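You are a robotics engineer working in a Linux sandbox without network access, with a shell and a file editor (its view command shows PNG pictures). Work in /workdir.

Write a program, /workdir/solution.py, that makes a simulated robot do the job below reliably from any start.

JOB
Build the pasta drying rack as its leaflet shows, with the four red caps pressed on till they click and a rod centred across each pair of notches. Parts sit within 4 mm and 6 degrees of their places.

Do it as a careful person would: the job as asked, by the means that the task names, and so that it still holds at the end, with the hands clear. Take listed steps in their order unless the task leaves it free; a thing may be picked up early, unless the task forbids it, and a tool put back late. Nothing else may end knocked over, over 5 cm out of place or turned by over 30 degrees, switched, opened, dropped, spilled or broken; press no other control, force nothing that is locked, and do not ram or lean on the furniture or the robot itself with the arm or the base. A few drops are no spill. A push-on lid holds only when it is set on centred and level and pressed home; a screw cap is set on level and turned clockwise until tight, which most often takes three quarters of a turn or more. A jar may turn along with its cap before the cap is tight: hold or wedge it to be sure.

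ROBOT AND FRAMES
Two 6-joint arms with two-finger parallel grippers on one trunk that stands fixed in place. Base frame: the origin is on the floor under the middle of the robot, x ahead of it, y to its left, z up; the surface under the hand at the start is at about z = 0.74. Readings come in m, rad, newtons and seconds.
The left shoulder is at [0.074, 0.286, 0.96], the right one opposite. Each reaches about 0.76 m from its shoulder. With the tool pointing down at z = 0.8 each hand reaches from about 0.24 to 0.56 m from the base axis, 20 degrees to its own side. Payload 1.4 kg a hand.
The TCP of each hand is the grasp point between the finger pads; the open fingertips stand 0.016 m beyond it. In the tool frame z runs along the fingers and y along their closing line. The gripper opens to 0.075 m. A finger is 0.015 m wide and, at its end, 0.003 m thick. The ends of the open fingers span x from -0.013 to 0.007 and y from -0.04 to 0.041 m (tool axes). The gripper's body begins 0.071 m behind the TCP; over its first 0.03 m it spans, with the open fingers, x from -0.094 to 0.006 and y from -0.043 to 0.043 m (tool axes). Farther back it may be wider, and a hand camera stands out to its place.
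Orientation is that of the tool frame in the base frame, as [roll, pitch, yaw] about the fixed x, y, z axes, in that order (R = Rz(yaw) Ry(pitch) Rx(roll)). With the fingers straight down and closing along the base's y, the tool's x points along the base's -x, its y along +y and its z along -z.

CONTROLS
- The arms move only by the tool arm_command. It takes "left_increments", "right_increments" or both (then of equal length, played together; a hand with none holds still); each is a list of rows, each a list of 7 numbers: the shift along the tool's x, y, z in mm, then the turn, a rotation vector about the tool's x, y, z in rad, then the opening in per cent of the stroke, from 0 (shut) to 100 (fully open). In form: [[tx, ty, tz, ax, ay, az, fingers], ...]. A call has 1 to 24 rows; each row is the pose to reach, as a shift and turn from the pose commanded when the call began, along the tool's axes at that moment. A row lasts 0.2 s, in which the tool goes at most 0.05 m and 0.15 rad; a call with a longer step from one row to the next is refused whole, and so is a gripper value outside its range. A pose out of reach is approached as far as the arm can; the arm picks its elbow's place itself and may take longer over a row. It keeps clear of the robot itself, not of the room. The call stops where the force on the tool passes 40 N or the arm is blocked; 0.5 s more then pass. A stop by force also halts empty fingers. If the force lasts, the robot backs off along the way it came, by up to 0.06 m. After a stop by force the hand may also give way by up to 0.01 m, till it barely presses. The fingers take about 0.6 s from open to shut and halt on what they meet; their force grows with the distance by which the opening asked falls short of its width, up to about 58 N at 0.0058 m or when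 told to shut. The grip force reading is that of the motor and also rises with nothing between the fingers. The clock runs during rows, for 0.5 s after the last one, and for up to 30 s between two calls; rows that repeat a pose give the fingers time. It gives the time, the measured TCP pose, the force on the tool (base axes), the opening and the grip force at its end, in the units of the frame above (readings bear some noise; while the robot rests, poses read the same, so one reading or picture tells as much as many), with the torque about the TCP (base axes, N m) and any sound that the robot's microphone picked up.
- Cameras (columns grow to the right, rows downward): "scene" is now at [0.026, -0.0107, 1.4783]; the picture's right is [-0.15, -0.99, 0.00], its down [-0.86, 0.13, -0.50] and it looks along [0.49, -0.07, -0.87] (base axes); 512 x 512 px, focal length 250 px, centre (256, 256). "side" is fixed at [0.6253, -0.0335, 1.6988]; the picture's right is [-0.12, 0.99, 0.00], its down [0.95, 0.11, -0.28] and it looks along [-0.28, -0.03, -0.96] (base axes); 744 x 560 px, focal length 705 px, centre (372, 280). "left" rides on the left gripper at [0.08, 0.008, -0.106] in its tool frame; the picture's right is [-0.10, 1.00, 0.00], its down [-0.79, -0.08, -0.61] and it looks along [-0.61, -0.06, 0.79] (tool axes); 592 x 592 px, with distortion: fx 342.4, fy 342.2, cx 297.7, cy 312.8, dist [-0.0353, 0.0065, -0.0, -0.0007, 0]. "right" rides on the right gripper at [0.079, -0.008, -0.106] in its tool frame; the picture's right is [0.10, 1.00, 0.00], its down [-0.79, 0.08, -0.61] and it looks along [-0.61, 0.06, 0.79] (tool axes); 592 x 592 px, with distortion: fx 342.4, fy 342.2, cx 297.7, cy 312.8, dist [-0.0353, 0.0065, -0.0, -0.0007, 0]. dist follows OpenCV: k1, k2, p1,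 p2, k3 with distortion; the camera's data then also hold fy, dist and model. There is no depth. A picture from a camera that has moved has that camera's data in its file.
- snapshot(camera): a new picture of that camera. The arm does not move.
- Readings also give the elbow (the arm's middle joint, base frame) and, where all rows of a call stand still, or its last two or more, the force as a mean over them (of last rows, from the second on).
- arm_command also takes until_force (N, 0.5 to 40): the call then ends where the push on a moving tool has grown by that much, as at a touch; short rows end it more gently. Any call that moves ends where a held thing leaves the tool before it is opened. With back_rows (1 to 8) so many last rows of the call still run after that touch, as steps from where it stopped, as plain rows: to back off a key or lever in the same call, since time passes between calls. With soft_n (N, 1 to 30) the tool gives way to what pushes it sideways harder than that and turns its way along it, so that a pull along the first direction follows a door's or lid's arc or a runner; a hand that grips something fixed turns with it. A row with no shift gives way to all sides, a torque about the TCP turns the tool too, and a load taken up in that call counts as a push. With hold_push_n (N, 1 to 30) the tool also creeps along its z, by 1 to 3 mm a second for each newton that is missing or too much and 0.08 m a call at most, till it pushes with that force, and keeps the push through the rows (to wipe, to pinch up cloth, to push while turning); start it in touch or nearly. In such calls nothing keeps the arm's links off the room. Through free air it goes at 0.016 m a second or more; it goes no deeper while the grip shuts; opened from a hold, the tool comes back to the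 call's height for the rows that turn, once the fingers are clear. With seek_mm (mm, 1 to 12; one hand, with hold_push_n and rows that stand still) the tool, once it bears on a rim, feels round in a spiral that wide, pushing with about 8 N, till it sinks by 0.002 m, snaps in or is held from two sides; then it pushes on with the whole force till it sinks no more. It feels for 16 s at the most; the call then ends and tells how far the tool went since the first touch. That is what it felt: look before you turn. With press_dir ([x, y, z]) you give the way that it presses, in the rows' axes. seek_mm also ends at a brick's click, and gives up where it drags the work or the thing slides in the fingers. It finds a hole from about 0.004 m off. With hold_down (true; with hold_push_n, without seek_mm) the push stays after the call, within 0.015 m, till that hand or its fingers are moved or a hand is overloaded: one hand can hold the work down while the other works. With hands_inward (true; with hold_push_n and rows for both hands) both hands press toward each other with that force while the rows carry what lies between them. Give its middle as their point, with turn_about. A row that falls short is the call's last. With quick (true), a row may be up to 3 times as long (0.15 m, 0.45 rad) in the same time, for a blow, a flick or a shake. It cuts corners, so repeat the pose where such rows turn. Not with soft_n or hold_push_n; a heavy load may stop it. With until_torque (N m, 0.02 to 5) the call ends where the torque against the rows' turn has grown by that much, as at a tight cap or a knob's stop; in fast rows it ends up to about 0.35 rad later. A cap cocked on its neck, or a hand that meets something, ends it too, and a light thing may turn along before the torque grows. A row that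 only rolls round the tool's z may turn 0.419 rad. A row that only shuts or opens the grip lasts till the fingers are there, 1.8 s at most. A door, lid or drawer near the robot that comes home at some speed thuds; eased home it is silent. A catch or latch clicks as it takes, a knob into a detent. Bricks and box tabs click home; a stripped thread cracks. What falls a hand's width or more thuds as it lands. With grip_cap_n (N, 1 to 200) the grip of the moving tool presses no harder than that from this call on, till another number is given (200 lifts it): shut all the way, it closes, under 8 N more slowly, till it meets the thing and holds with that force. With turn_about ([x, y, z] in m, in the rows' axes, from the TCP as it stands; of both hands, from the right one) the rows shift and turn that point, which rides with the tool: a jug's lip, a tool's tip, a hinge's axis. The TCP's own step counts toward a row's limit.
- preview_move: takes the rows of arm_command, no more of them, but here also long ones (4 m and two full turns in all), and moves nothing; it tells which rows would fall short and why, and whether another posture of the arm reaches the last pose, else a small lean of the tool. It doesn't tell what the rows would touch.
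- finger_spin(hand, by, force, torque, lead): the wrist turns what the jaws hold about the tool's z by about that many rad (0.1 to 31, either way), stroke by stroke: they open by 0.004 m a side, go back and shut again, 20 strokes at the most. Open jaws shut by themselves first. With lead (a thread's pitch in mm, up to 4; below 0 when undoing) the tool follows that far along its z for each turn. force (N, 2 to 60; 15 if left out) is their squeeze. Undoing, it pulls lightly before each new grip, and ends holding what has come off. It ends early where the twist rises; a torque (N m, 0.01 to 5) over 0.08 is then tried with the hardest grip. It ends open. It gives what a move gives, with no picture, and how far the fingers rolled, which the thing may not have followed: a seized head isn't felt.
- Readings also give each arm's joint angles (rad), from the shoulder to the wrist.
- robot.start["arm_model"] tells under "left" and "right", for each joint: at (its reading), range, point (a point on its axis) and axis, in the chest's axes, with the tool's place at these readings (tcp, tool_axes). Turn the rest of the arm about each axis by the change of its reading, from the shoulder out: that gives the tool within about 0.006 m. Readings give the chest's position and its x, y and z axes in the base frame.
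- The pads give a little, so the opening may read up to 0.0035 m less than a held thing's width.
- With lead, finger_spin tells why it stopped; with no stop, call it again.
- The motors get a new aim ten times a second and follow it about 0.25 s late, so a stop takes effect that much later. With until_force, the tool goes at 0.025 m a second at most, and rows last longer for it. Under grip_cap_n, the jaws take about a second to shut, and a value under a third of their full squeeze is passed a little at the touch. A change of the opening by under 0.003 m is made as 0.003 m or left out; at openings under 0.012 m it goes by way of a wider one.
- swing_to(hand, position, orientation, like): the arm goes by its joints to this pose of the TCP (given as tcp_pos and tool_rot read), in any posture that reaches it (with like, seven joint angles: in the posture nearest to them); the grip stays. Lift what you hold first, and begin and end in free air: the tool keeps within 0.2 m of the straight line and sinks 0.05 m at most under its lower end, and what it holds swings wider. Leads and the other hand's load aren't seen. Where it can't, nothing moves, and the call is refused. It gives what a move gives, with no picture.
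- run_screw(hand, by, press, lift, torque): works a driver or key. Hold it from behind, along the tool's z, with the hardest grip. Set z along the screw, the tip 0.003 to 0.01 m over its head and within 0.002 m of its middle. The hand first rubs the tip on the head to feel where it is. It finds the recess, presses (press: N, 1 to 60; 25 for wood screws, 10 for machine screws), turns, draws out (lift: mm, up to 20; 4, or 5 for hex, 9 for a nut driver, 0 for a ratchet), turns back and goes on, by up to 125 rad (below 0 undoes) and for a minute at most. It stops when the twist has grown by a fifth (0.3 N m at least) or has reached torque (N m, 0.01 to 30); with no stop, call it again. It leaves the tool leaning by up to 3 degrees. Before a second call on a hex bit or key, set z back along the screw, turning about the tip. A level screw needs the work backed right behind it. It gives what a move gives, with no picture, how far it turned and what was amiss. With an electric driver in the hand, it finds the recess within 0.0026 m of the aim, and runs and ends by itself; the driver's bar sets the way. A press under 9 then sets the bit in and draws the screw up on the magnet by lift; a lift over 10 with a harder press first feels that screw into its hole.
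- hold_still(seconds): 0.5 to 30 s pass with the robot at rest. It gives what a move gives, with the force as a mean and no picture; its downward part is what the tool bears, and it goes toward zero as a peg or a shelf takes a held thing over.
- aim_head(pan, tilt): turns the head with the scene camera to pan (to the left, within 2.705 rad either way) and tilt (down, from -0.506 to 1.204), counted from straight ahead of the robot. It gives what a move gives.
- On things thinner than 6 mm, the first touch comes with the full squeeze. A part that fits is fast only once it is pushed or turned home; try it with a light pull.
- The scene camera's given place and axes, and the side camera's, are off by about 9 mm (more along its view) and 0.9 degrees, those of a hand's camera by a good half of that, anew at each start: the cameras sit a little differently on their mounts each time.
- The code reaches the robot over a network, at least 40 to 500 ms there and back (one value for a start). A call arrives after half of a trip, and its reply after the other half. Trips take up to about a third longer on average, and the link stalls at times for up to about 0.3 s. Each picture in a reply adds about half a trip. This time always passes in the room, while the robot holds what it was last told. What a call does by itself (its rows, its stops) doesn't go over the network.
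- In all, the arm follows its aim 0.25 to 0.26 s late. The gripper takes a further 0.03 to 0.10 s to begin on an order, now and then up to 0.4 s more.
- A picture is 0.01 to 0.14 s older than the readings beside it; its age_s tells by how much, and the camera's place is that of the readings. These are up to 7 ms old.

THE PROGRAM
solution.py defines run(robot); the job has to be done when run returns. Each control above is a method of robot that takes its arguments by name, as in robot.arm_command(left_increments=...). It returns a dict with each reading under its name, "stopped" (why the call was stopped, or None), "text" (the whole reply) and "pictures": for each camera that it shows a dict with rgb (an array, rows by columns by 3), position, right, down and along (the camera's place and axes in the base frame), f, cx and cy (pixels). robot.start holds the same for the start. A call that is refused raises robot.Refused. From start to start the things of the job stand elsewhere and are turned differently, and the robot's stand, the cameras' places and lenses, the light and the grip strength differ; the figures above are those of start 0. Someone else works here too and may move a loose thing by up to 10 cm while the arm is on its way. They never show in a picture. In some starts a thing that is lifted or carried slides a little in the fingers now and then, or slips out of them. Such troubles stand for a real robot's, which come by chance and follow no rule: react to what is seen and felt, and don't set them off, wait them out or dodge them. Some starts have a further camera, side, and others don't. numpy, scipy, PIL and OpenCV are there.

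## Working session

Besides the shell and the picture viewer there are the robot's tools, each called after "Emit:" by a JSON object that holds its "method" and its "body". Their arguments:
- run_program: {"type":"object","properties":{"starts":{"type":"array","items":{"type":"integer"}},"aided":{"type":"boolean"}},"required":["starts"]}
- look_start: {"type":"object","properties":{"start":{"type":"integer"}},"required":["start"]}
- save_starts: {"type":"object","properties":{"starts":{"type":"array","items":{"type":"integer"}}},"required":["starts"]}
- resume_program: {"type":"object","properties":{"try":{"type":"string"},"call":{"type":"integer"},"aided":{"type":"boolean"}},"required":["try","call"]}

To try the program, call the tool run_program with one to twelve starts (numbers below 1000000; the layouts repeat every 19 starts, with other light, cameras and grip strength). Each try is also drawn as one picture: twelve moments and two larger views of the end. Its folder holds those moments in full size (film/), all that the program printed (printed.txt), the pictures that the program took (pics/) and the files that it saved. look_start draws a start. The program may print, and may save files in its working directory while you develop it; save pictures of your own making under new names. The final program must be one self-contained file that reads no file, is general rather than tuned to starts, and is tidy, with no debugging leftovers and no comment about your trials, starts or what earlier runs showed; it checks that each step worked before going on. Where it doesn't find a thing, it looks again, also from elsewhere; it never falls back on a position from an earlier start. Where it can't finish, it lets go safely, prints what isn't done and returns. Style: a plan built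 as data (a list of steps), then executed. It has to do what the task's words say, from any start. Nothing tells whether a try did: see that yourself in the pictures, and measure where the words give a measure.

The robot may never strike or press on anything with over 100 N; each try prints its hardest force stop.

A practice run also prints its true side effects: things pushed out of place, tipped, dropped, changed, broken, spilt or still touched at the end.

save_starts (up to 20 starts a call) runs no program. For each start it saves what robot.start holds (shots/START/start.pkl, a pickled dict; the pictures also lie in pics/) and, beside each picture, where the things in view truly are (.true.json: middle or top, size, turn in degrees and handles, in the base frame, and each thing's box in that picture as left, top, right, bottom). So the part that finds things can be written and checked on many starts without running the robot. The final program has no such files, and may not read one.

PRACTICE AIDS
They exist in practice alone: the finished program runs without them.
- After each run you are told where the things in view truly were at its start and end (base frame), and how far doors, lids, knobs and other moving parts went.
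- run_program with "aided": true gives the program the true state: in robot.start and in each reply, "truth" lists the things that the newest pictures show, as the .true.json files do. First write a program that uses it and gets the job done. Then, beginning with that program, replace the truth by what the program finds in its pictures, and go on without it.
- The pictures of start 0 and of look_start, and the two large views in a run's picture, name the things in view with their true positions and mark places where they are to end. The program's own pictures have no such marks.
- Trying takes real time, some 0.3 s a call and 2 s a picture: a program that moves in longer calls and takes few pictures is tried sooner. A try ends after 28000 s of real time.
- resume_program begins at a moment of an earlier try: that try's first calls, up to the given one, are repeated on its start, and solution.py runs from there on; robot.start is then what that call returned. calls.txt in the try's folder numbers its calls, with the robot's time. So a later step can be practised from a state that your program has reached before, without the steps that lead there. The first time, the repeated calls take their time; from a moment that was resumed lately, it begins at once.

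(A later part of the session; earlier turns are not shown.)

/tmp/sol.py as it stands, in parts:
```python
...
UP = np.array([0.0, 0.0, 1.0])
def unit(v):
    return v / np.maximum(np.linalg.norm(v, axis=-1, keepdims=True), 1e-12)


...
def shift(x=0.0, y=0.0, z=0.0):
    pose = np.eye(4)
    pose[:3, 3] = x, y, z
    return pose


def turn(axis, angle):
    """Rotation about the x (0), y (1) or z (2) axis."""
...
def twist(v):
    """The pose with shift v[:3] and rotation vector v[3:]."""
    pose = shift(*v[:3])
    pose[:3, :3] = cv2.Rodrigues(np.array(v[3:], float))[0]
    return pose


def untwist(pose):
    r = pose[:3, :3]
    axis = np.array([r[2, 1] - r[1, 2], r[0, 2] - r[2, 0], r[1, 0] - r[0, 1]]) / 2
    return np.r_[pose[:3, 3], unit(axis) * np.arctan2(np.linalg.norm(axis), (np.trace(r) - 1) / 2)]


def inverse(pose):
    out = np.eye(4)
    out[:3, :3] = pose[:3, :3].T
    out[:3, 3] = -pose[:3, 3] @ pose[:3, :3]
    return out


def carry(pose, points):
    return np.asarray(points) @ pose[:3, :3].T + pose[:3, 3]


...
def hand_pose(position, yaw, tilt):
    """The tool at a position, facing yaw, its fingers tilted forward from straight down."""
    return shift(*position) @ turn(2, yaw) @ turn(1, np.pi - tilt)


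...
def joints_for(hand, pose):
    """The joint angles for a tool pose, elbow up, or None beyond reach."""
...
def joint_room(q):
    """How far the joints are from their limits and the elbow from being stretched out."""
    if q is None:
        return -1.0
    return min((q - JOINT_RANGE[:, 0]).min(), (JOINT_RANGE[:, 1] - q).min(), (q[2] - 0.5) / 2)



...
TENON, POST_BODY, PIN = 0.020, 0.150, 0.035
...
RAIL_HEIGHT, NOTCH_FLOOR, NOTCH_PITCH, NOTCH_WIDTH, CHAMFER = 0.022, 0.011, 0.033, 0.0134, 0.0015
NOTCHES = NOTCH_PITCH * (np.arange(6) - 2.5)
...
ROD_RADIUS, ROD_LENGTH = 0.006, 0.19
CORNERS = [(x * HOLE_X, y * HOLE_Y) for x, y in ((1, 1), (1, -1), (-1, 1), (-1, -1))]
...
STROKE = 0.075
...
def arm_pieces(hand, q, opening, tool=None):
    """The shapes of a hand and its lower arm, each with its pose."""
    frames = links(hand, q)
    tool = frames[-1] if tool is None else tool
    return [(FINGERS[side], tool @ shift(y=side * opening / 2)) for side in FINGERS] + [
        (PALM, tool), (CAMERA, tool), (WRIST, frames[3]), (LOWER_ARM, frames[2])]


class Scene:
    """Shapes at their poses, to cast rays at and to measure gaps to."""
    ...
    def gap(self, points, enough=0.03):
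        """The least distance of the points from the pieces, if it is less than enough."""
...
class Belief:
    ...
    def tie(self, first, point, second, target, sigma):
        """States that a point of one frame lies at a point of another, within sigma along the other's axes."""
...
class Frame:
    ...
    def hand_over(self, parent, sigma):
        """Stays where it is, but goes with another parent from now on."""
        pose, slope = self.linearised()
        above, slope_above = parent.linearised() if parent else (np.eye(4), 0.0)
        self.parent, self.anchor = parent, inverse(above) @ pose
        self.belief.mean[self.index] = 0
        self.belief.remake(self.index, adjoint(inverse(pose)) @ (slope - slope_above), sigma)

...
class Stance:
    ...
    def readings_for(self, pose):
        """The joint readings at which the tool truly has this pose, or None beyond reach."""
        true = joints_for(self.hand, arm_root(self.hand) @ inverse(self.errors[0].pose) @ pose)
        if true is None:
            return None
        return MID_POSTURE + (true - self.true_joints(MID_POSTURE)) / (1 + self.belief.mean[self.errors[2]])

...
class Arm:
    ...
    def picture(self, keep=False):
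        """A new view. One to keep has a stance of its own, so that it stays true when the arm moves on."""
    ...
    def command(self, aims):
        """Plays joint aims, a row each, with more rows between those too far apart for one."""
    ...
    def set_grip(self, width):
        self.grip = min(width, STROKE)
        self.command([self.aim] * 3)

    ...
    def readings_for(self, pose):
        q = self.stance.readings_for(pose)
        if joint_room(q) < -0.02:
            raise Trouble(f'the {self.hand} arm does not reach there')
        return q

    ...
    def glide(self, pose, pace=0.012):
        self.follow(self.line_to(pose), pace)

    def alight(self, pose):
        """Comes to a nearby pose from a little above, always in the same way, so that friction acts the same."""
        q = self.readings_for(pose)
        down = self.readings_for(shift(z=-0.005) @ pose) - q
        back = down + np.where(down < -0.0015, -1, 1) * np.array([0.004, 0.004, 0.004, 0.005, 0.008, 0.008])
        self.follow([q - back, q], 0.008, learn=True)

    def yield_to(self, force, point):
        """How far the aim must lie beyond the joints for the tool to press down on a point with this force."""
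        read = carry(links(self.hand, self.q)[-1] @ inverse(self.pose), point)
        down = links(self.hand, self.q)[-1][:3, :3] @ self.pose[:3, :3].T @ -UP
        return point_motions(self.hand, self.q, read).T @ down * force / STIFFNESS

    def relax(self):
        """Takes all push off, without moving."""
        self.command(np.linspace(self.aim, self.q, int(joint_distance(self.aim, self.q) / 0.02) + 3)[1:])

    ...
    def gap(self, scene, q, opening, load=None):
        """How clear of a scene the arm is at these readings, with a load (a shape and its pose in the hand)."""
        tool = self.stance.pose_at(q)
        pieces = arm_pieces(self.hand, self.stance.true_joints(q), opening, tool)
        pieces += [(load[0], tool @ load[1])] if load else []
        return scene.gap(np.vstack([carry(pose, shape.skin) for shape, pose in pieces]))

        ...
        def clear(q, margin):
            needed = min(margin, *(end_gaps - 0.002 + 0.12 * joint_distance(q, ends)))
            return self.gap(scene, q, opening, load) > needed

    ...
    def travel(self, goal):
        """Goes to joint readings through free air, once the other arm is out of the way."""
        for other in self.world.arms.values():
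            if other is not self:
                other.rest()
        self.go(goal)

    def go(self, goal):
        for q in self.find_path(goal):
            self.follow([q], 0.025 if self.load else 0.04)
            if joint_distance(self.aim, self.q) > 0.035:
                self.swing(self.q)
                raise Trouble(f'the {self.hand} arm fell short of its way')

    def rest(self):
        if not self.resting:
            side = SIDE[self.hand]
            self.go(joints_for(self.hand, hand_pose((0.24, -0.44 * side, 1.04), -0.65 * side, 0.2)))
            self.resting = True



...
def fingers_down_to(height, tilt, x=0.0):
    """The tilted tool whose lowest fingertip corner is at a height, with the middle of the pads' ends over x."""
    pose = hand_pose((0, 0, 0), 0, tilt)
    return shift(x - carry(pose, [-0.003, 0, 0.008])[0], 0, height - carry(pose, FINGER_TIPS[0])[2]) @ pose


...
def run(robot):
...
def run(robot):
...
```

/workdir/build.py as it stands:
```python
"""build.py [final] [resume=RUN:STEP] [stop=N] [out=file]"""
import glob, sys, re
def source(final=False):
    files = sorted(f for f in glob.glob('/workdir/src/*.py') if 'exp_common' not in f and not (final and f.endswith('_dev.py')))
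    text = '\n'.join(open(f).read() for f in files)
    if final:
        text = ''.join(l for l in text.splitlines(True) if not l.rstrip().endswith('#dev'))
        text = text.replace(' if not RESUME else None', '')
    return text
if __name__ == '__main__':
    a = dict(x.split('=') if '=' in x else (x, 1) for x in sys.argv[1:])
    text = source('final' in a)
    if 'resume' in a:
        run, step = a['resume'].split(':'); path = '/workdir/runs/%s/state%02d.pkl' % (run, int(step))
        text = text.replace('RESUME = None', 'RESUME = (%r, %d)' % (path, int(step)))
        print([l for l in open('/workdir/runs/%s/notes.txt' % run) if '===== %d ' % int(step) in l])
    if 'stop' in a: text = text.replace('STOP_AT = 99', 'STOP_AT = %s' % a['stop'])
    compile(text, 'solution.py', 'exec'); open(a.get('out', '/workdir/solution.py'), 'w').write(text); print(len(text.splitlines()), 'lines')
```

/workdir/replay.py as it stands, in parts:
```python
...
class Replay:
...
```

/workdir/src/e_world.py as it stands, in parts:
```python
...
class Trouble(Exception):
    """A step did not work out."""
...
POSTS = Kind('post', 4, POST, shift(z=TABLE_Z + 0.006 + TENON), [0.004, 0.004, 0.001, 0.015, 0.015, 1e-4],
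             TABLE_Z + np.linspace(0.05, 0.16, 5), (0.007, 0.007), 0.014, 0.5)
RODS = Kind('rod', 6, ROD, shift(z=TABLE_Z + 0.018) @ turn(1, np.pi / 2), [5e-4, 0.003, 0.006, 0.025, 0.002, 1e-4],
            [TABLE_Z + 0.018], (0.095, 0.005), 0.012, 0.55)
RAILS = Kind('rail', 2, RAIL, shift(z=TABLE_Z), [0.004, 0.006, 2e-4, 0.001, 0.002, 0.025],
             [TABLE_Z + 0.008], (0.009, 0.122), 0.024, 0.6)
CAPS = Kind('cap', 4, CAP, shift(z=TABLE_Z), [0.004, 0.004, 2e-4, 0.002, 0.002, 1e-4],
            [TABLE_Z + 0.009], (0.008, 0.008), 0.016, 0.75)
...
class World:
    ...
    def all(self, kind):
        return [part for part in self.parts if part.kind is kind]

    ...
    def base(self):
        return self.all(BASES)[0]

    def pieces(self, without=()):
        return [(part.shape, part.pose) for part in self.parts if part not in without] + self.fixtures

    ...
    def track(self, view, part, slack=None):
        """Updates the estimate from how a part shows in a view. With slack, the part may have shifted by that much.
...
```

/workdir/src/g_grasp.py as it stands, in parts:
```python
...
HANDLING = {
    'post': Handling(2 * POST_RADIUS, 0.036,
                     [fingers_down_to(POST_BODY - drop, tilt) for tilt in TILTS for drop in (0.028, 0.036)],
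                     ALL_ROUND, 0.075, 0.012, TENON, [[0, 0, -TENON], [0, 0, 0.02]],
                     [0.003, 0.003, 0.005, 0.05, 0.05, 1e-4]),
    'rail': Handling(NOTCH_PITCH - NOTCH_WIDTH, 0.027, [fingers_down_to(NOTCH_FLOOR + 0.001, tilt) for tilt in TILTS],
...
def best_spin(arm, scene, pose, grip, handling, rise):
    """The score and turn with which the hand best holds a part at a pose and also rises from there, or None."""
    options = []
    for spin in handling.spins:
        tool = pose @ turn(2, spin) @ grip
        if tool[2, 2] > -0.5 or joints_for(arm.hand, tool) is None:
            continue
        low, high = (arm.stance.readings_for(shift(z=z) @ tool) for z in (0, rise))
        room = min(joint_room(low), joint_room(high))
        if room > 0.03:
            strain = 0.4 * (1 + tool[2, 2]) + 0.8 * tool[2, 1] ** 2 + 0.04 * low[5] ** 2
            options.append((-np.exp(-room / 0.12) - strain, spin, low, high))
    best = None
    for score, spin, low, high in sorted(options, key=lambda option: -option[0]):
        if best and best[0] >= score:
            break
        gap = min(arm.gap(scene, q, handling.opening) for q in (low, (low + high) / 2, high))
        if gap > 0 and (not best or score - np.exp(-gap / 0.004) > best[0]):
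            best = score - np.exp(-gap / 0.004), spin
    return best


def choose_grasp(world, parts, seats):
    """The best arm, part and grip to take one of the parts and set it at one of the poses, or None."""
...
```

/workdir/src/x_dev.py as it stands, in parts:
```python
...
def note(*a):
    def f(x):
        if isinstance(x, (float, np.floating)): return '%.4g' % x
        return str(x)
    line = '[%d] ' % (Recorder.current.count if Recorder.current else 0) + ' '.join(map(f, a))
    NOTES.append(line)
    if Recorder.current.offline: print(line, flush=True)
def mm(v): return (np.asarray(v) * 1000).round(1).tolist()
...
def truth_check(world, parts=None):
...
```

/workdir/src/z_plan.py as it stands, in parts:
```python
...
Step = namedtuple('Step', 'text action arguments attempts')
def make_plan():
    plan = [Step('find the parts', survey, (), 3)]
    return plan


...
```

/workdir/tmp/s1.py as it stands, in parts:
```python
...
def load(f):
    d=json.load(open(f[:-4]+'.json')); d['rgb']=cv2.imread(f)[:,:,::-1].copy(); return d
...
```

```bash
cd /workdir; cat > src/i_handle.py <<'EOF'

# ---------------------------------------------------------------- taking and setting parts

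NUDGE = np.array([0.004, 0.004, 1e-4, 1e-4, 1e-4, 0.03])
# A seat gives, for each key point of its part, the seated thing and the point of it that the key point meets.
Seat = namedtuple('Seat', 'name kind marks')


def seat_pose(world, seat, height=0.0):
    """The pose of a part in its seat, or so high above it, by where the things that bear it stand now."""
    keys = np.array(HANDLING[seat.kind.name].keys)
    marks = np.array([carry(world.seated[name].pose, point + height * UP) for name, point in seat.marks])
    pose = world.base.pose @ seat.kind.rest
    have, want = pose[:3, :3] @ unit(keys[1] - keys[0]), unit(marks[1] - marks[0])
    pose = twist(np.r_[0, 0, 0, np.cross(have, want)]) @ pose
    return shift(*(marks - carry(pose, keys)).mean(0)) @ pose


def bearers(world, seat):
    return [world.seated[name] for name in dict(seat.marks)]


def key_misses(part, pose):
    """How far a part's key points are from where they would be at a pose."""
    keys = HANDLING[part.kind.name].keys
    return carry(part.pose, keys) - carry(pose, keys)


def home_in(arm, look, goal, points, tolerance):
    """Looks and corrects till some points that ride with the tool are where they would be with the tool at goal()."""
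    for tries in itertools.count():
        look()
        miss = carry(arm.pose, points()) - carry(goal(), points())
        note('  miss', mm(miss))  #dev
        if np.linalg.norm(miss * [1, 1, 0.3], axis=1).max() < tolerance * (1 + tries / 6):
            return
        if tries > 8:
            raise Trouble(f'the {arm.hand} arm does not settle')
        arm.alight(goal())


def take(arm, part, grip, spin):
    """Grips a part and lifts it clear."""
    handling, world = HANDLING[part.kind.name], arm.world

    def grasp(height):
        return shift(z=height) @ part.pose @ turn(2, spin) @ grip

    def look():
        if not world.track(arm.picture(), part, np.multiply(part.kind.sigma, 1.0)):
            raise Trouble(f'the {part.kind.name} is not where it was')

    arm.grip = handling.opening
    arm.travel(arm.readings_for(grasp(handling.wait)))
    look()
    arm.glide(grasp(handling.aim + 0.004))
    home_in(arm, look, lambda: grasp(handling.aim), lambda: [[0, 0, 0.01]], 0.0018)
    arm.glide(grasp(0), 0.006)
    note('  at grasp', mm(arm.pose[:3, 3] - grasp(0)[:3, 3]))  #dev
    arm.set_grip(0)
    note('  shut', mm(arm.opening), mm(arm.pose[:3, 3] - grasp(0)[:3, 3]))  #dev
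    if abs(arm.opening - handling.width + 0.001) > 0.003:
        raise Trouble(f'the fingers shut to {arm.opening:.4f} m on the {part.kind.name}')
    arm.load = part
    part.hand_over(arm.stance, handling.slide)
    arm.glide(shift(z=handling.wait) @ arm.pose)
    see_load(arm, arm.picture())


def see_load(arm, view):
    part = arm.load
    before = part.local  #dev
    seen = arm.world.track(view, part, HANDLING[part.kind.name].slide)
    note('  load', seen, mm(untwist(inverse(before) @ part.local)), 'opening', mm(arm.opening))  #dev
    if arm.opening < HANDLING[part.kind.name].width / 2:
        raise Trouble(f'the {part.kind.name} has slipped out')


def set_in(arm, seat):
    """Carries the load to its seat and lowers it in."""
    part, world = arm.load, arm.world
    handling = HANDLING[part.kind.name]
    choice = best_spin(arm, Scene(world.pieces([part])), seat_pose(world, seat), inverse(part.local), handling,
                       handling.depth + 0.02)
    if not choice:
        raise Trouble(f'the {arm.hand} arm does not reach the seat')

    def wanted(height):
        return seat_pose(world, seat, height) @ turn(2, choice[1])

    def goal(height):
        return wanted(height) @ inverse(part.local)

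    def look():
        view = arm.picture()
        seen = [world.track(view, world.base, NUDGE)]
        seen += [world.track(view, other) for other in world.seated.values() if other is not world.base]
        note('  rack', seen)  #dev
        see_load(arm, view)

    arm.travel(arm.readings_for(goal(handling.depth + 0.02)))
    look()
    arm.glide(goal(handling.depth + 0.008))
    home_in(arm, look, lambda: goal(handling.depth + 0.004), lambda: carry(part.local, handling.keys), 0.001)
    arm.glide(goal(handling.depth - 0.01), 0.004)
    note('  entered', mm(key_misses(part, wanted(handling.depth - 0.01))))  #dev
    look()  #dev
    note('  entered', mm(key_misses(part, wanted(handling.depth - 0.01))))  #dev
    arm.glide(goal(-0.002), 0.006)
    note('  down', mm(key_misses(part, wanted(0))))  #dev
    seated = arm.aim
    arm.heard = ''
    for force in (8, 14, 20, 26, 32) if part.kind is CAPS else (3,):
        arm.command(np.linspace(arm.aim, seated + arm.yield_to(force, part.pose[:3, 3]), 4)[1:])
        note('  pressed', force, mm(key_misses(part, wanted(0))), 'click' in arm.heard)  #dev
        if 'click' in arm.heard:
            break
    look()
    note('  seated', mm(key_misses(part, wanted(0))))  #dev
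    arm.relax()
    arm.load = None
    part.hand_over(world.base, handling.slide)
    arm.set_grip(handling.opening)
    arm.glide(shift(z=handling.wait) @ arm.pose)
    part.seat, world.seated[seat.name] = seat, part
    view = arm.picture()
    seen = [world.track(view, world.base, NUDGE), world.track(view, part)]
    note('  left', seen, mm(key_misses(part, wanted(0))))  #dev
    for name, point in seat.marks:
        key = min(handling.keys, key=lambda key: np.linalg.norm(carry(part.pose, key) - carry(world.seated[name].pose, point)))
        world.belief.tie(part, key, world.seated[name], point, np.array([0.003 if part.kind is RODS else 3e-4, 3e-4, 3e-4]))
    truth_check(world, [part])  #dev


def fit_part(world, attempt, seat):
    """Takes a loose part of the seat's kind and sets it in the seat."""
    loose = [part for part in world.all(seat.kind) if not part.seat]
    choice = choose_grasp(world, loose, [seat_pose(world, seat)])
    if not choice:
        raise Trouble(f'no arm can bring a {seat.kind.name} there')
    note(' choice', choice.arm.hand, choice.score, mm(choice.part.pose[:3, 3]), 'tilt', np.degrees(np.arccos(-(seat.kind.rest @ choice.grip)[2, 2])), 'spin', choice.spin)  #dev
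    take(*choice[1:])
    set_in(choice.arm, seat)
EOF
python3 - <<'EOF'
p='/workdir/src/z_plan.py'; s=open(p).read()
s=s.replace("""    plan = [Step('find the parts', survey, (), 3)]
    return plan
""","""    corners = dict(zip(('far left', 'far right', 'near left', 'near right'), CORNERS))
    seats = [Seat(f'{name} post', POSTS, [('base', [x, y, -TENON]), ('base', [x, y, 0.02])])
             for name, (x, y) in corners.items()]
    seats += [Seat(f'{row} rail', RAILS, [(f'{row} {end} post', [0, 0, POST_BODY]) for end in ('right', 'left')])
              for row in ('far', 'near')]
    seats += [Seat(f'{name} cap', CAPS, [(f'{name} post', [0, 0, POST_BODY + RAIL_HEIGHT + z]) for z in (0, 0.01)])
              for name in corners]
    seats += [Seat(f'rod {number}', RODS, [(f'{row} rail', [0, y, NOTCH_FLOOR + ROD_RADIUS]) for row in ('near', 'far')])
              for number, y in enumerate(NOTCHES, 1)]
    return [Step('find the parts', survey, (), 3)] + [Step(f'fit the {seat.name}', fit_part, (seat,), 1) for seat in seats]
""")
open(p,'w').write(s)
p='/workdir/src/g_grasp.py'; s=open(p).read()
s=s.replace("strain = 0.4 * (1 + tool[2, 2])","strain = 1.5 * (1 + tool[2, 2])")
open(p,'w').write(s)
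EOF
sed -i "s/^for f in 'a_geom.*/import sys; sys.path.insert(0,'\/workdir'); import build as B; exec(compile(B.source(),'sol','exec'))/" tmp/p1.py; python3 tmp/p1.py 0 3 8; python3 build.py stop=3
```

```text
0 | r36:0.8 r16:0.3 r20:0.4 r20:0.4 | r32:1.5 r20:1.1 | l32:0.9 r20:0.8 r28:0.9 | r20e:0.7 r16e:0.7 r20e:0.8 l20e:0.8 l20e:0.7 l8:0.8 17s
3 | r44:1.1 r20:0.4 r32:0.7 r28:0.6 | r40:1.8 r24:1.3 | l36:1.2 r24:0.7 r40:1.1 | l24e:0.9 l24e:0.9 l24e:0.8 l20e:0.7 l16e:0.7 l20e:0.8 16s
8 | r36:0.8 r24:0.5 r24:0.5 r32:0.7 | r32:1.5 r20:1.1 | r40:1.4 r32:1.0 r24:0.8 | r20e:0.7 r20e:0.7 r20e:0.7 r20e:0.8 r24e:0.9 r28e:1.0 14s
1531 lines
```

Emit:
{"method": "run_program", "body": {"starts": [0], "aided": true}}

```text
start 0: the program ran to its end; ended at 164 s after 98 calls; force stops 0; side effects: none; picture: runs/010_start0/film.png
truly, at the start (base frame, m): rack base middle [0.454, -0.064, 0.754], turned -90.0 degrees; rack post middle [0.373, -0.328, 0.848], turned -80.0 degrees; rack post middle [0.424, -0.318, 0.848], turned -80.0 degrees; rack post middle [0.475, -0.309, 0.848], turned -80.0 degrees; rack post middle [0.526, -0.299, 0.848], turned -80.0 degrees; notched rail middle [0.352, -0.084, 0.751], turned -91.0 degrees; notched rail middle [0.258, -0.04, 0.751], turned -77.0 degrees; drying rod middle [0.418, 0.234, 0.758], turned -95.0 degrees; drying rod middle [0.416, 0.207, 0.758], turned -95.0 degrees; drying rod middle [0.413, 0.18, 0.758], turned -95.0 degrees; drying rod middle [0.411, 0.153, 0.758], turned -95.0 degrees; drying rod middle [0.409, 0.126, 0.758], turned -95.0 degrees; drying rod middle [0.406, 0.099, 0.758], turned -95.0 degrees; post cap middle [0.233, -0.236, 0.75], turned 161.0 degrees; post cap middle [0.282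, -0.227, 0.75], turned 61.0 degrees; post cap middle [0.249, -0.303, 0.75], turned 89.0 degrees
truly, at the end (base frame, m): rack base middle [0.453, -0.064, 0.754], turned -89.0 degrees; rack post middle [0.504, 0.046, 0.849], turned -31.0 degrees; rack post middle [0.404, -0.18, 0.777], turned -89.0 degrees; rack post middle [0.475, -0.308, 0.848], turned -80.0 degrees; rack post middle [0.527, -0.299, 0.848], turned -80.0 degrees; notched rail middle [0.352, -0.084, 0.751], turned -91.0 degrees; notched rail middle [0.258, -0.04, 0.751], turned -77.0 degrees; drying rod middle [0.418, 0.234, 0.758], turned -95.0 degrees; drying rod middle [0.416, 0.207, 0.758], turned -95.0 degrees; drying rod middle [0.413, 0.18, 0.758], turned -95.0 degrees; drying rod middle [0.411, 0.153, 0.758], turned -95.0 degrees; drying rod middle [0.409, 0.126, 0.758], turned -95.0 degrees; drying rod middle [0.406, 0.099, 0.758], turned -95.0 degrees; post cap middle [0.233, -0.236, 0.75], turned 161.0 degrees; post cap middle [0.282, -0.227, 0.75], turned 61.0 degrees; post cap middle [0.249, -0.303, 0.75], turned 89.0 degrees
```

```bash
cd /workdir; cut -c1-220 $(ls -d runs/*_start0 | tail -1)/notes.txt
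```

```text
[2] ===== 0 find the parts clock 1.9 cpu 0.4199
[36] sightings ['r', 'r', 'r', 'r', 'r', 'l', 'l', 'l', 'l', 'l', 'l']
[36] post ([370.6, -330.9, 766.7], 0.77) ([524.9, -304.5, 766.6], 0.79) ([473.4, -313.3, 766.5], 0.77) ([423.9, -322.3, 767.9], 0.66)
[36] rod ([408.1, 96.1, 757.5], 0.78) ([422.0, 231.1, 757.6], 0.83) ([410.4, 123.2, 758.6], 0.77) ([413.2, 150.2, 758.4], 0.81) ([416.2, 177.2, 758.2], 0.8) ([419.2, 204.1, 757.6], 0.84)
[36] rail ([351.1, -86.8, 740.0], 0.91) ([257.3, -41.7, 740.0], 0.88)
[36] cap ([380.3, 284.0, 739.6], 0.33) ([280.1, -228.6, 739.8], 1.0) ([230.9, -236.9, 739.9], 0.99) ([246.5, -304.6, 739.7], 0.99)
[36] cap ([279.5, -228.9, 739.9], 1.0) ([230.3, -237.3, 740.0], 0.99) ([245.8, -304.9, 739.8], 0.99) ([596.1, -209.1, 739.9], 0.97)
[36] truth post[-1.8, 0.3, 1.8] post[-0.6, -1.4, 1.7] post[-1.0, -0.6, 1.6] post[-1.0, -0.7, 3.1] rod[1.8, 0.8, -0.5] rod[3.1, 0.9, -0.5] rod[1.0, 1.0, 0.6] rod[1.7, 1.0, 0.5] rod[2.5, 0.9, 0.3] rod[2.4, 0.9, -0.4] rail[
[36] ===== 1 fit the far left post clock 53.5 cpu 16.55
[36]  choice right -0.7966 [369.6, -330.8, 767.3] tilt 36 spin 6.109
[42]   miss [[0.3, -0.2, 0.7]]
[43]   at grasp [-2.9, 2.4, -3.9]
[44]   shut 16.6 [-2.5, 3.4, -4.5]
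[46]   load True [2.3, 3.2, -6.0, 6.8, 42.5, 0.7] opening 16.6
[49]   rack [True]
[49]   load True [1.1, -0.1, -1.3, -1.0, -12.8, 0.4] opening 16.6
[51]   rack [True]
[51]   load True [-0.0, 0.0, -0.0, -0.2, -2.3, -0.1] opening 16.6
[51]   miss [[0.5, 0.8, 5.4], [0.3, 0.7, 5.4]]
[53]   rack [True]
[53]   load True [-0.1, 0.0, 0.0, -0.3, -1.6, -0.2] opening 16.6
[53]   miss [[-3.3, -1.5, -3.2], [-3.0, -1.3, -3.2]]
[55]   rack [True]
[55]   load True [-0.1, 0.0, 0.1, -0.3, -3.1, -0.3] opening 16.6
[55]   miss [[-3.0, -1.5, -5.4], [-2.9, -1.3, -5.4]]
[57]   rack [True]
[57]   load True [-0.0, 0.0, 0.0, -0.2, -1.7, -0.3] opening 16.6
[57]   miss [[-1.5, -1.7, -1.5], [-1.5, -1.6, -1.5]]
[59]   rack [True]
[59]   load True [-0.1, 0.0, 0.1, -0.2, -1.5, -0.2] opening 16.6
[59]   miss [[-0.8, 0.5, 2.0], [-0.8, 0.4, 2.0]]
[60]   entered [[0.4, 0.6, 4.4], [0.3, 0.6, 4.4]]
[61]   rack [True]
[61]   load True [3.8, -0.3, -1.0, -2.5, -29.0, -0.3] opening 16.6
[61]   entered [[3.6, 3.2, 3.6], [2.7, 2.4, 3.6]]
[62]   down [[4.7, 4.5, 6.6], [4.2, 3.9, 6.5]]
[63]   pressed 3 [[3.4, 3.4, -2.1], [3.2, 3.0, -2.1]] False
[64]   rack [True]
[64]   load True [0.0, -0.0, 0.3, 0.6, 9.4, -0.2] opening 16.6
[64]   seated [[3.9, 3.9, -0.2], [3.8, 3.7, -0.2]]
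[68]   left [True, True] [[1.9, 2.1, -2.1], [2.2, 2.4, -2.1]]
[68] truth post[-0.4, 1.5, 1.5]
[68] ===== 2 fit the far right post clock 120.2 cpu 20.1
[68]  choice right -0.3428 [423.3, -322.2, 768.6] tilt 16 spin 0
[74]   miss [[1.9, -1.4, 4.4]]
[76]   miss [[0.5, -1.3, 0.3]]
[77]   at grasp [-1.5, 0.2, -0.5]
[78]   shut 16.7 [-1.9, 0.3, -1.4]
[80]   load True [-1.1, 1.3, -1.8, 5.1, 29.9, 0.1] opening 16.7
[83]   rack [True, True]
[83]   load True [-0.3, -0.0, 0.3, 0.0, -1.7, -0.2] opening 16.7
[85]   rack [True, True]
[85]   load True [-2.8, -0.2, 0.4, -1.2, 13.8, -0.0] opening 16.7
[85]   miss [[-3.9, -2.2, 4.4], [-3.3, -2.0, 4.4]]
[87]   rack [True, True]
[87]   load True [0.0, -0.0, -0.3, -0.4, 4.9, -0.0] opening 16.7
[87]   miss [[-3.0, -0.4, -4.1], [-2.4, -0.3, -4.1]]
[89]   rack [True, True]
[89]   load True [-0.3, -0.0, 0.8, 0.5, -9.2, -0.0] opening 16.7
[89]   miss [[-0.6, 0.3, -1.1], [-0.8, 0.2, -1.1]]
[90]   entered [[-0.2, 0.3, 11.1], [-0.5, 0.2, 11.1]]
[91]   rack [True, True]
[91]   load True [-0.3, -0.0, 0.3, 0.2, -2.6, -0.0] opening 16.7
[91]   entered [[-0.6, 0.2, 11.9], [-1.0, 0.1, 11.9]]
[92]   down [[6.8, 2.6, 21.2], [5.5, 2.2, 21.1]]
[93]   pressed 3 [[6.9, 2.8, 20.7], [5.4, 2.3, 20.7]] False
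[94]   rack [True, True]
[94]   load True [-6.1, 0.1, -0.8, -0.3, 63.6, -0.1] opening 16.7
[94]   seated [[0.3, 0.5, 20.7], [1.1, 0.8, 20.7]]
[98]   left [True, False] [[1.1, 0.8, 22.6], [1.8, 1.0, 22.6]]
[98] truth post[103.0, 7.0, 73.5]
[98] ===== 3 fit the near left post clock 164 cpu 23.58
```

```bash
cd /workdir; OV=49,59,61,83,85,89,91,94 SC=4 python3 replay.py 010_start0 1 >/dev/null; python3 - <<'EOF'
import cv2,numpy as np
ims=[cv2.imread(f'/workdir/tmp/ov{n}.png') for n in (49,59,83,89)]
cv2.imwrite('/workdir/tmp/m.png',np.hstack([cv2.resize(i[:1500,700:1700],None,fx=0.5,fy=0.5,interpolation=cv2.INTER_AREA) for i in ims]))
EOF
```

```text
(no output)
```

View /workdir/tmp/m.png

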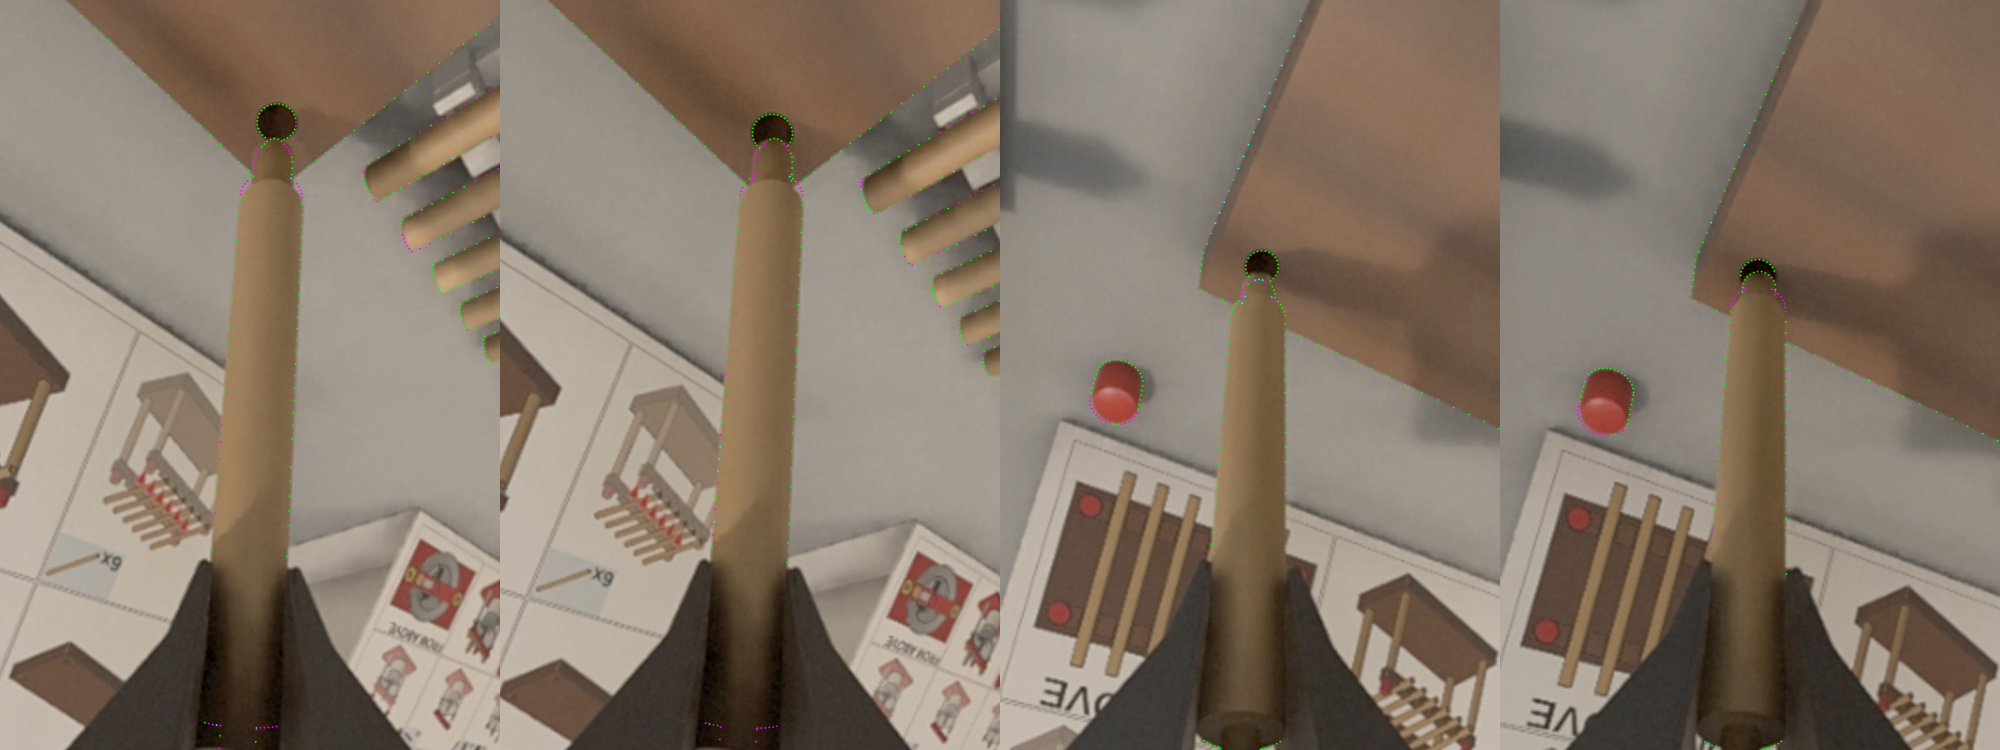

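```bash
cd /workdir; ls runs/010_start0/pics/*.png | sed 's/.*\///' | tr '\n' ' '; cat tmp/crop.py; P=runs/010_start0/pics; python3 tmp/crop.py tmp/m.png 4 450 0.7 $P/046_right.png:312,95,35 $P/049_right.png:312,85,35 $P/064_right.png:312,85,35 $P/068_right.png:312,110,50 $P/080_right.png:306,150,30 $P/083_right.png:306,148,30 $P/094_right.png:306,148,30 $P/074_right.png:306,280,90
```

```text
000_left.png 000_right.png 000_scene.png 000_side.png 006_right.png 008_right.png 011_right.png 013_right.png 016_right.png 018_right.png 020_right.png 023_right.png 025_right.png 029_left.png 032_left.png 034_left.png 036_left.png 039_left.png 041_left.png 044_left.png 049_right.png 052_right.png 057_right.png 061_right.png 063_right.png 065_right.png 068_right.png 070_right.png 072_right.png 075_right.png 078_right.png 083_right.png 088_right.png 091_right.png 093_right.png 098_right.png 101_right.png 103_right.png 106_right.png 108_right.png 110_right.png 113_right.png 118_right.png import sys,numpy as np
from PIL import Image, ImageDraw
# crop.py out cols size gamma  file:cx,cy,r ...
out=sys.argv[1]; cols=int(sys.argv[2]); S=int(sys.argv[3]); g=float(sys.argv[4]); fs=sys.argv[5:]
W=Image.new('RGB',(S*cols,S*((len(fs)+cols-1)//cols)))
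for k,f in enumerate(fs):
    n,b=f.split(':'); cx,cy,r=map(int,b.split(','))
    a=np.asarray(Image.open(n).convert('RGB').crop((cx-r,cy-r,cx+r,cy+r)))/255.
    i=Image.fromarray((a**g*255).astype('uint8')).resize((S,S),Image.BICUBIC)
    ImageDraw.Draw(i).text((3,3),f.split('/')[-1],fill=(255,255,0))
    W.paste(i,(S*(k%cols),S*(k//cols)))
W.save(out)Traceback (most recent call last):
  File "/workdir/tmp/crop.py", line 8, in <module>
    a=np.asarray(Image.open(n).convert('RGB').crop((cx-r,cy-r,cx+r,cy+r)))/255.
                 ~~~~~~~~~~^^^
    fp = builtins.open(filename, "rb")
FileNotFoundError: [Errno 2] No such file or directory: 'runs/010_start0/pics/046_right.png'
```

View /workdir/tmp/m.png

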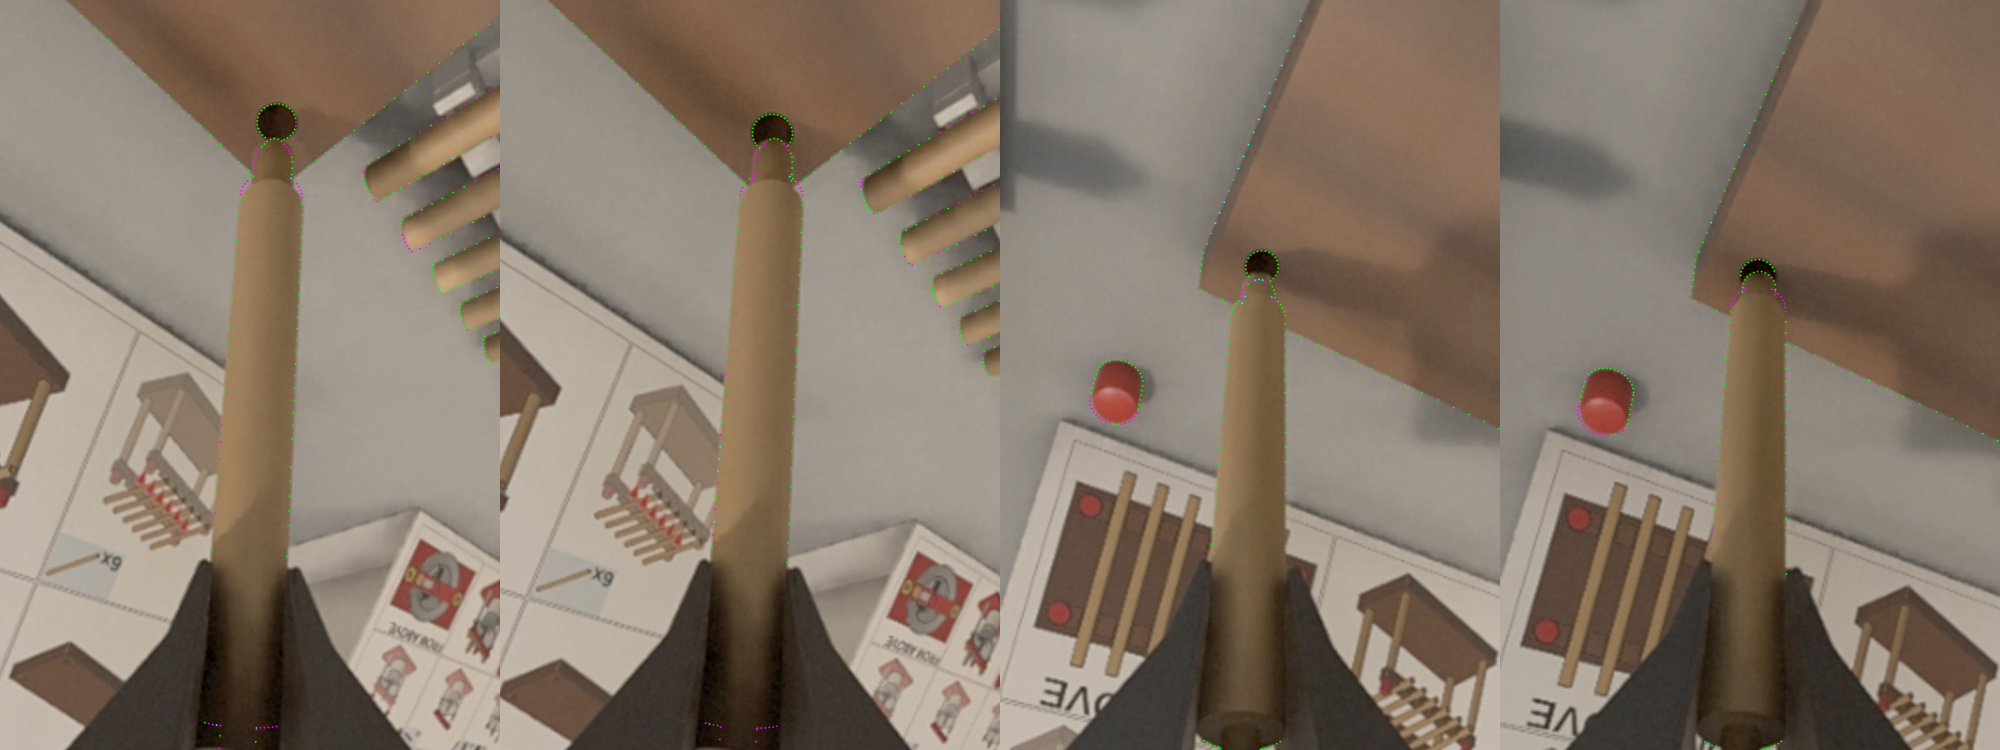

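```bash
cd /workdir; cat > tmp/pic.py <<'EOF'
"""pic.py RUN cols size gamma  n:cx,cy,r ...  (n = my call count)"""
import sys,subprocess; sys.path.insert(0,'/workdir'); import replay
r=replay.Replay(sys.argv[1]); a=[]
for x in sys.argv[5:]:
    n,b=(x.split(':')+['296,296,296'])[:2]; k=int(n)-r.first; k=max(j for j in r.file if j<=k); a.append(r.file[k]+':'+b)
subprocess.run(['python3','/workdir/tmp/crop.py','/workdir/tmp/m.png',*sys.argv[2:5],*a])
EOF
python3 tmp/pic.py 010_start0 4 450 0.7 46:312,95,35 49:312,85,35 64:312,85,35 68:312,130,50 80:306,150,30 83:306,148,30 94:306,148,30 74:306,280,90
```

```text
(no output)
```

View /workdir/tmp/m.png

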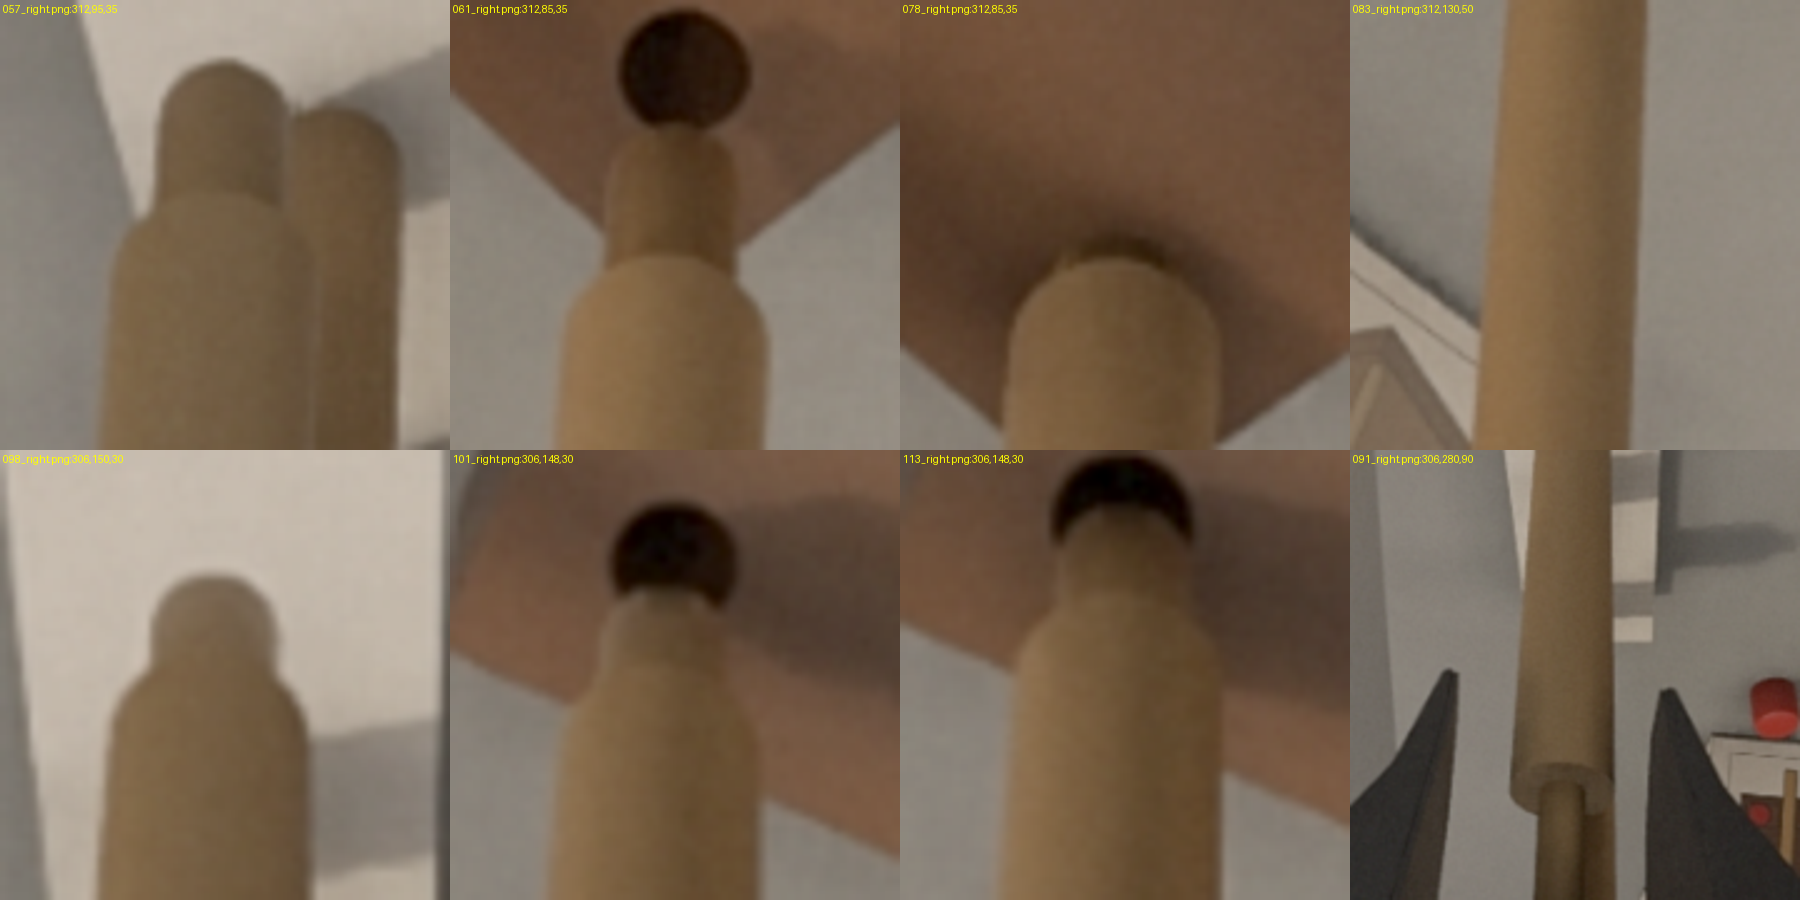

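```bash
cd /workdir; python3 - <<'EOF'
import json
seen=set()
for t in json.load(open('shots/0/pics/000_side.true.json'))['things']:
    if t['name'] not in seen: seen.add(t['name']); print(t)
EOF
cat > src/zx_dev.py <<'EOF'

def show(world, attempt, kind):
    arm, other = world.arms['right'], world.arms['left']
    parts = sorted(world.all(kind), key=lambda p: p.pose[0, 3])[:1]
    grip = fingers_down_to(POST_BODY - 0.03, 0.5) if kind is POSTS else fingers_down_to(0.006, 0.3)
    spin = best_spin(arm, Scene(world.pieces()), parts[0].pose, grip, HANDLING[kind.name], 0.05)[1]
    take(arm, parts[0], grip, spin); part = parts[0]; home = arm.q
    for tilt in (0.5, 0.9) if kind is POSTS else (0.9, 1.4):
        T = hand_pose((0.36, -0.04, 1.12 if kind is POSTS else 1.05), 0.1, tilt); other.resting = False; arm.go(joints_for('right', T))
        arm.picture()
        spots = [carry(part.pose, [0, 0, -0.01]), carry(part.pose, [0, 0, 0.06])] if kind is POSTS else [carry(part.pose, [0, 0, 0])]
        for spot, dist in zip(spots, (0.15, 0.26)):
            best = None
            for yaw in np.linspace(-1.9, -0.6, 14):
                for t in np.linspace(0.8, 1.7, 10):
                    P = hand_pose((0, 0, 0), yaw, t); C = P @ other.to_camera; ray = P[:3, :3] @ unit(np.array([-0.2, 0, 1]))
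                    P = shift(*(spot - C[:3, 3] - (dist + 0.03) * ray)) @ P; q = joints_for('left', P)
                    if joint_room(q) < 0.03: continue
                    sc = Scene(world.pieces() + arm_pieces('right', arm.q, arm.opening))
                    if other.gap(sc, q, STROKE) < 0.025: continue
                    cost = abs(ray[2] - (0 if kind is POSTS else 0.3))
                    if best is None or cost < best[0]: best = cost, q
            if best is None: note('no view'); continue
            arm.resting = True; other.go(best[1]); other.picture(); note('shown', best[0]); other.rest()
    arm.go(home); arm.glide(shift(z=-HANDLING[kind.name].wait) @ arm.pose); arm.set_grip(0.04); arm.glide(shift(z=0.08) @ arm.pose); arm.load = None; part.hand_over(None, kind.sigma)
def make_plan():
    return [Step('find the parts', survey, (), 3), Step('cap', show, (CAPS,), 1), Step('post', show, (POSTS,), 1)]
EOF
python3 build.py resume=010_start0:1; grep -n "" runs/010_start0/calls.txt | sed -n '34,46p' | cut -c1-120
```

```text
{'name': 'rack base', 'centre': [0.454, -0.064, 0.754], 'size': [0.256, 0.14, 0.028], 'yaw': -90.0, 'tilt': 0, 'foot_top_z': [0.74, 0.768], 'box': [264, 287, 464, 411]}
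{'name': 'rack post', 'centre': [0.373, -0.328, 0.848], 'size': [0.018, 0.018, 0.205], 'yaw': -80.0, 'tilt': 0, 'foot_top_z': [0.746, 0.951], 'box': [172, 263, 191, 274]}
{'name': 'notched rail', 'centre': [0.352, -0.084, 0.751], 'size': [0.244, 0.02, 0.022], 'yaw': -91.0, 'tilt': 0, 'foot_top_z': [0.74, 0.762], 'box': [272, 256, 447, 295]}
{'name': 'drying rod', 'centre': [0.418, 0.234, 0.758], 'size': [0.012, 0.19, 0.012], 'yaw': -95.0, 'tilt': 0, 'foot_top_z': [0.752, 0.764], 'box': [572, 280, 598, 418]}
{'name': 'post cap', 'centre': [0.233, -0.236, 0.75], 'size': [0.022, 0.022, 0.021], 'yaw': 161.0, 'tilt': 0, 'foot_top_z': [0.74, 0.761], 'box': [259, 178, 275, 197]}
['[36] ===== 1 fit the far left post clock 53.5 cpu 16.55\n']
1559 lines
34:34 51.0 s snapshot
35:35 53.5 s arm_command
36:36 53.5 s snapshot
37:37 74.5 s arm_command
38:38 76.5 s arm_command
39:39 78.7 s arm_command
40:40 78.8 s snapshot
41:41 82.7 s arm_command
42:42 82.8 s snapshot
43:43 84.7 s arm_command
44:44 86.1 s arm_command
45:45 89.9 s arm_command
46:46 90.0 s snapshot
```

Emit:
{"method": "resume_program", "body": {"try": "010_start0", "call": 36, "aided": true}}

```text
start 0: the program ran to its end; ended at 138 s after 33 calls; force stops 0; side effects: none; picture: runs/011_start0/film.png
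truly, at the start (base frame, m): rack base middle [0.454, -0.064, 0.754], turned -90.0 degrees; rack post middle [0.373, -0.328, 0.848], turned -80.0 degrees; rack post middle [0.424, -0.318, 0.848], turned -80.0 degrees; rack post middle [0.475, -0.309, 0.848], turned -80.0 degrees; rack post middle [0.526, -0.299, 0.848], turned -80.0 degrees; notched rail middle [0.352, -0.084, 0.751], turned -91.0 degrees; notched rail middle [0.258, -0.04, 0.751], turned -77.0 degrees; drying rod middle [0.418, 0.234, 0.758], turned -95.0 degrees; drying rod middle [0.416, 0.207, 0.758], turned -95.0 degrees; drying rod middle [0.413, 0.18, 0.758], turned -95.0 degrees; drying rod middle [0.411, 0.153, 0.758], turned -95.0 degrees; drying rod middle [0.409, 0.126, 0.758], turned -95.0 degrees; drying rod middle [0.406, 0.099, 0.758], turned -95.0 degrees; post cap middle [0.233, -0.236, 0.75], turned 161.0 degrees; post cap middle [0.282, -0.227, 0.75], turned 61.0 degrees; post cap middle [0.249, -0.303, 0.75], turned 89.0 degrees
truly, at the end (base frame, m): rack base middle [0.454, -0.064, 0.754], turned -90.0 degrees; rack post middle [0.373, -0.328, 0.848], turned -80.0 degrees; rack post middle [0.424, -0.318, 0.848], turned -80.0 degrees; rack post middle [0.475, -0.309, 0.848], turned -80.0 degrees; rack post middle [0.526, -0.299, 0.848], turned -80.0 degrees; notched rail middle [0.352, -0.084, 0.751], turned -91.0 degrees; notched rail middle [0.258, -0.04, 0.751], turned -77.0 degrees; drying rod middle [0.418, 0.234, 0.758], turned -95.0 degrees; drying rod middle [0.416, 0.207, 0.758], turned -95.0 degrees; drying rod middle [0.413, 0.18, 0.758], turned -95.0 degrees; drying rod middle [0.411, 0.153, 0.758], turned -95.0 degrees; drying rod middle [0.409, 0.126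, 0.758], turned -95.0 degrees; drying rod middle [0.406, 0.099, 0.758], turned -95.0 degrees; post cap middle [0.231, -0.234, 0.75], turned 161.0 degrees; post cap middle [0.282, -0.227, 0.75], turned 61.0 degrees; post cap middle [0.249, -0.303, 0.75], turned 89.0 degrees
post: the right arm finds no clear way
Not done: post
```

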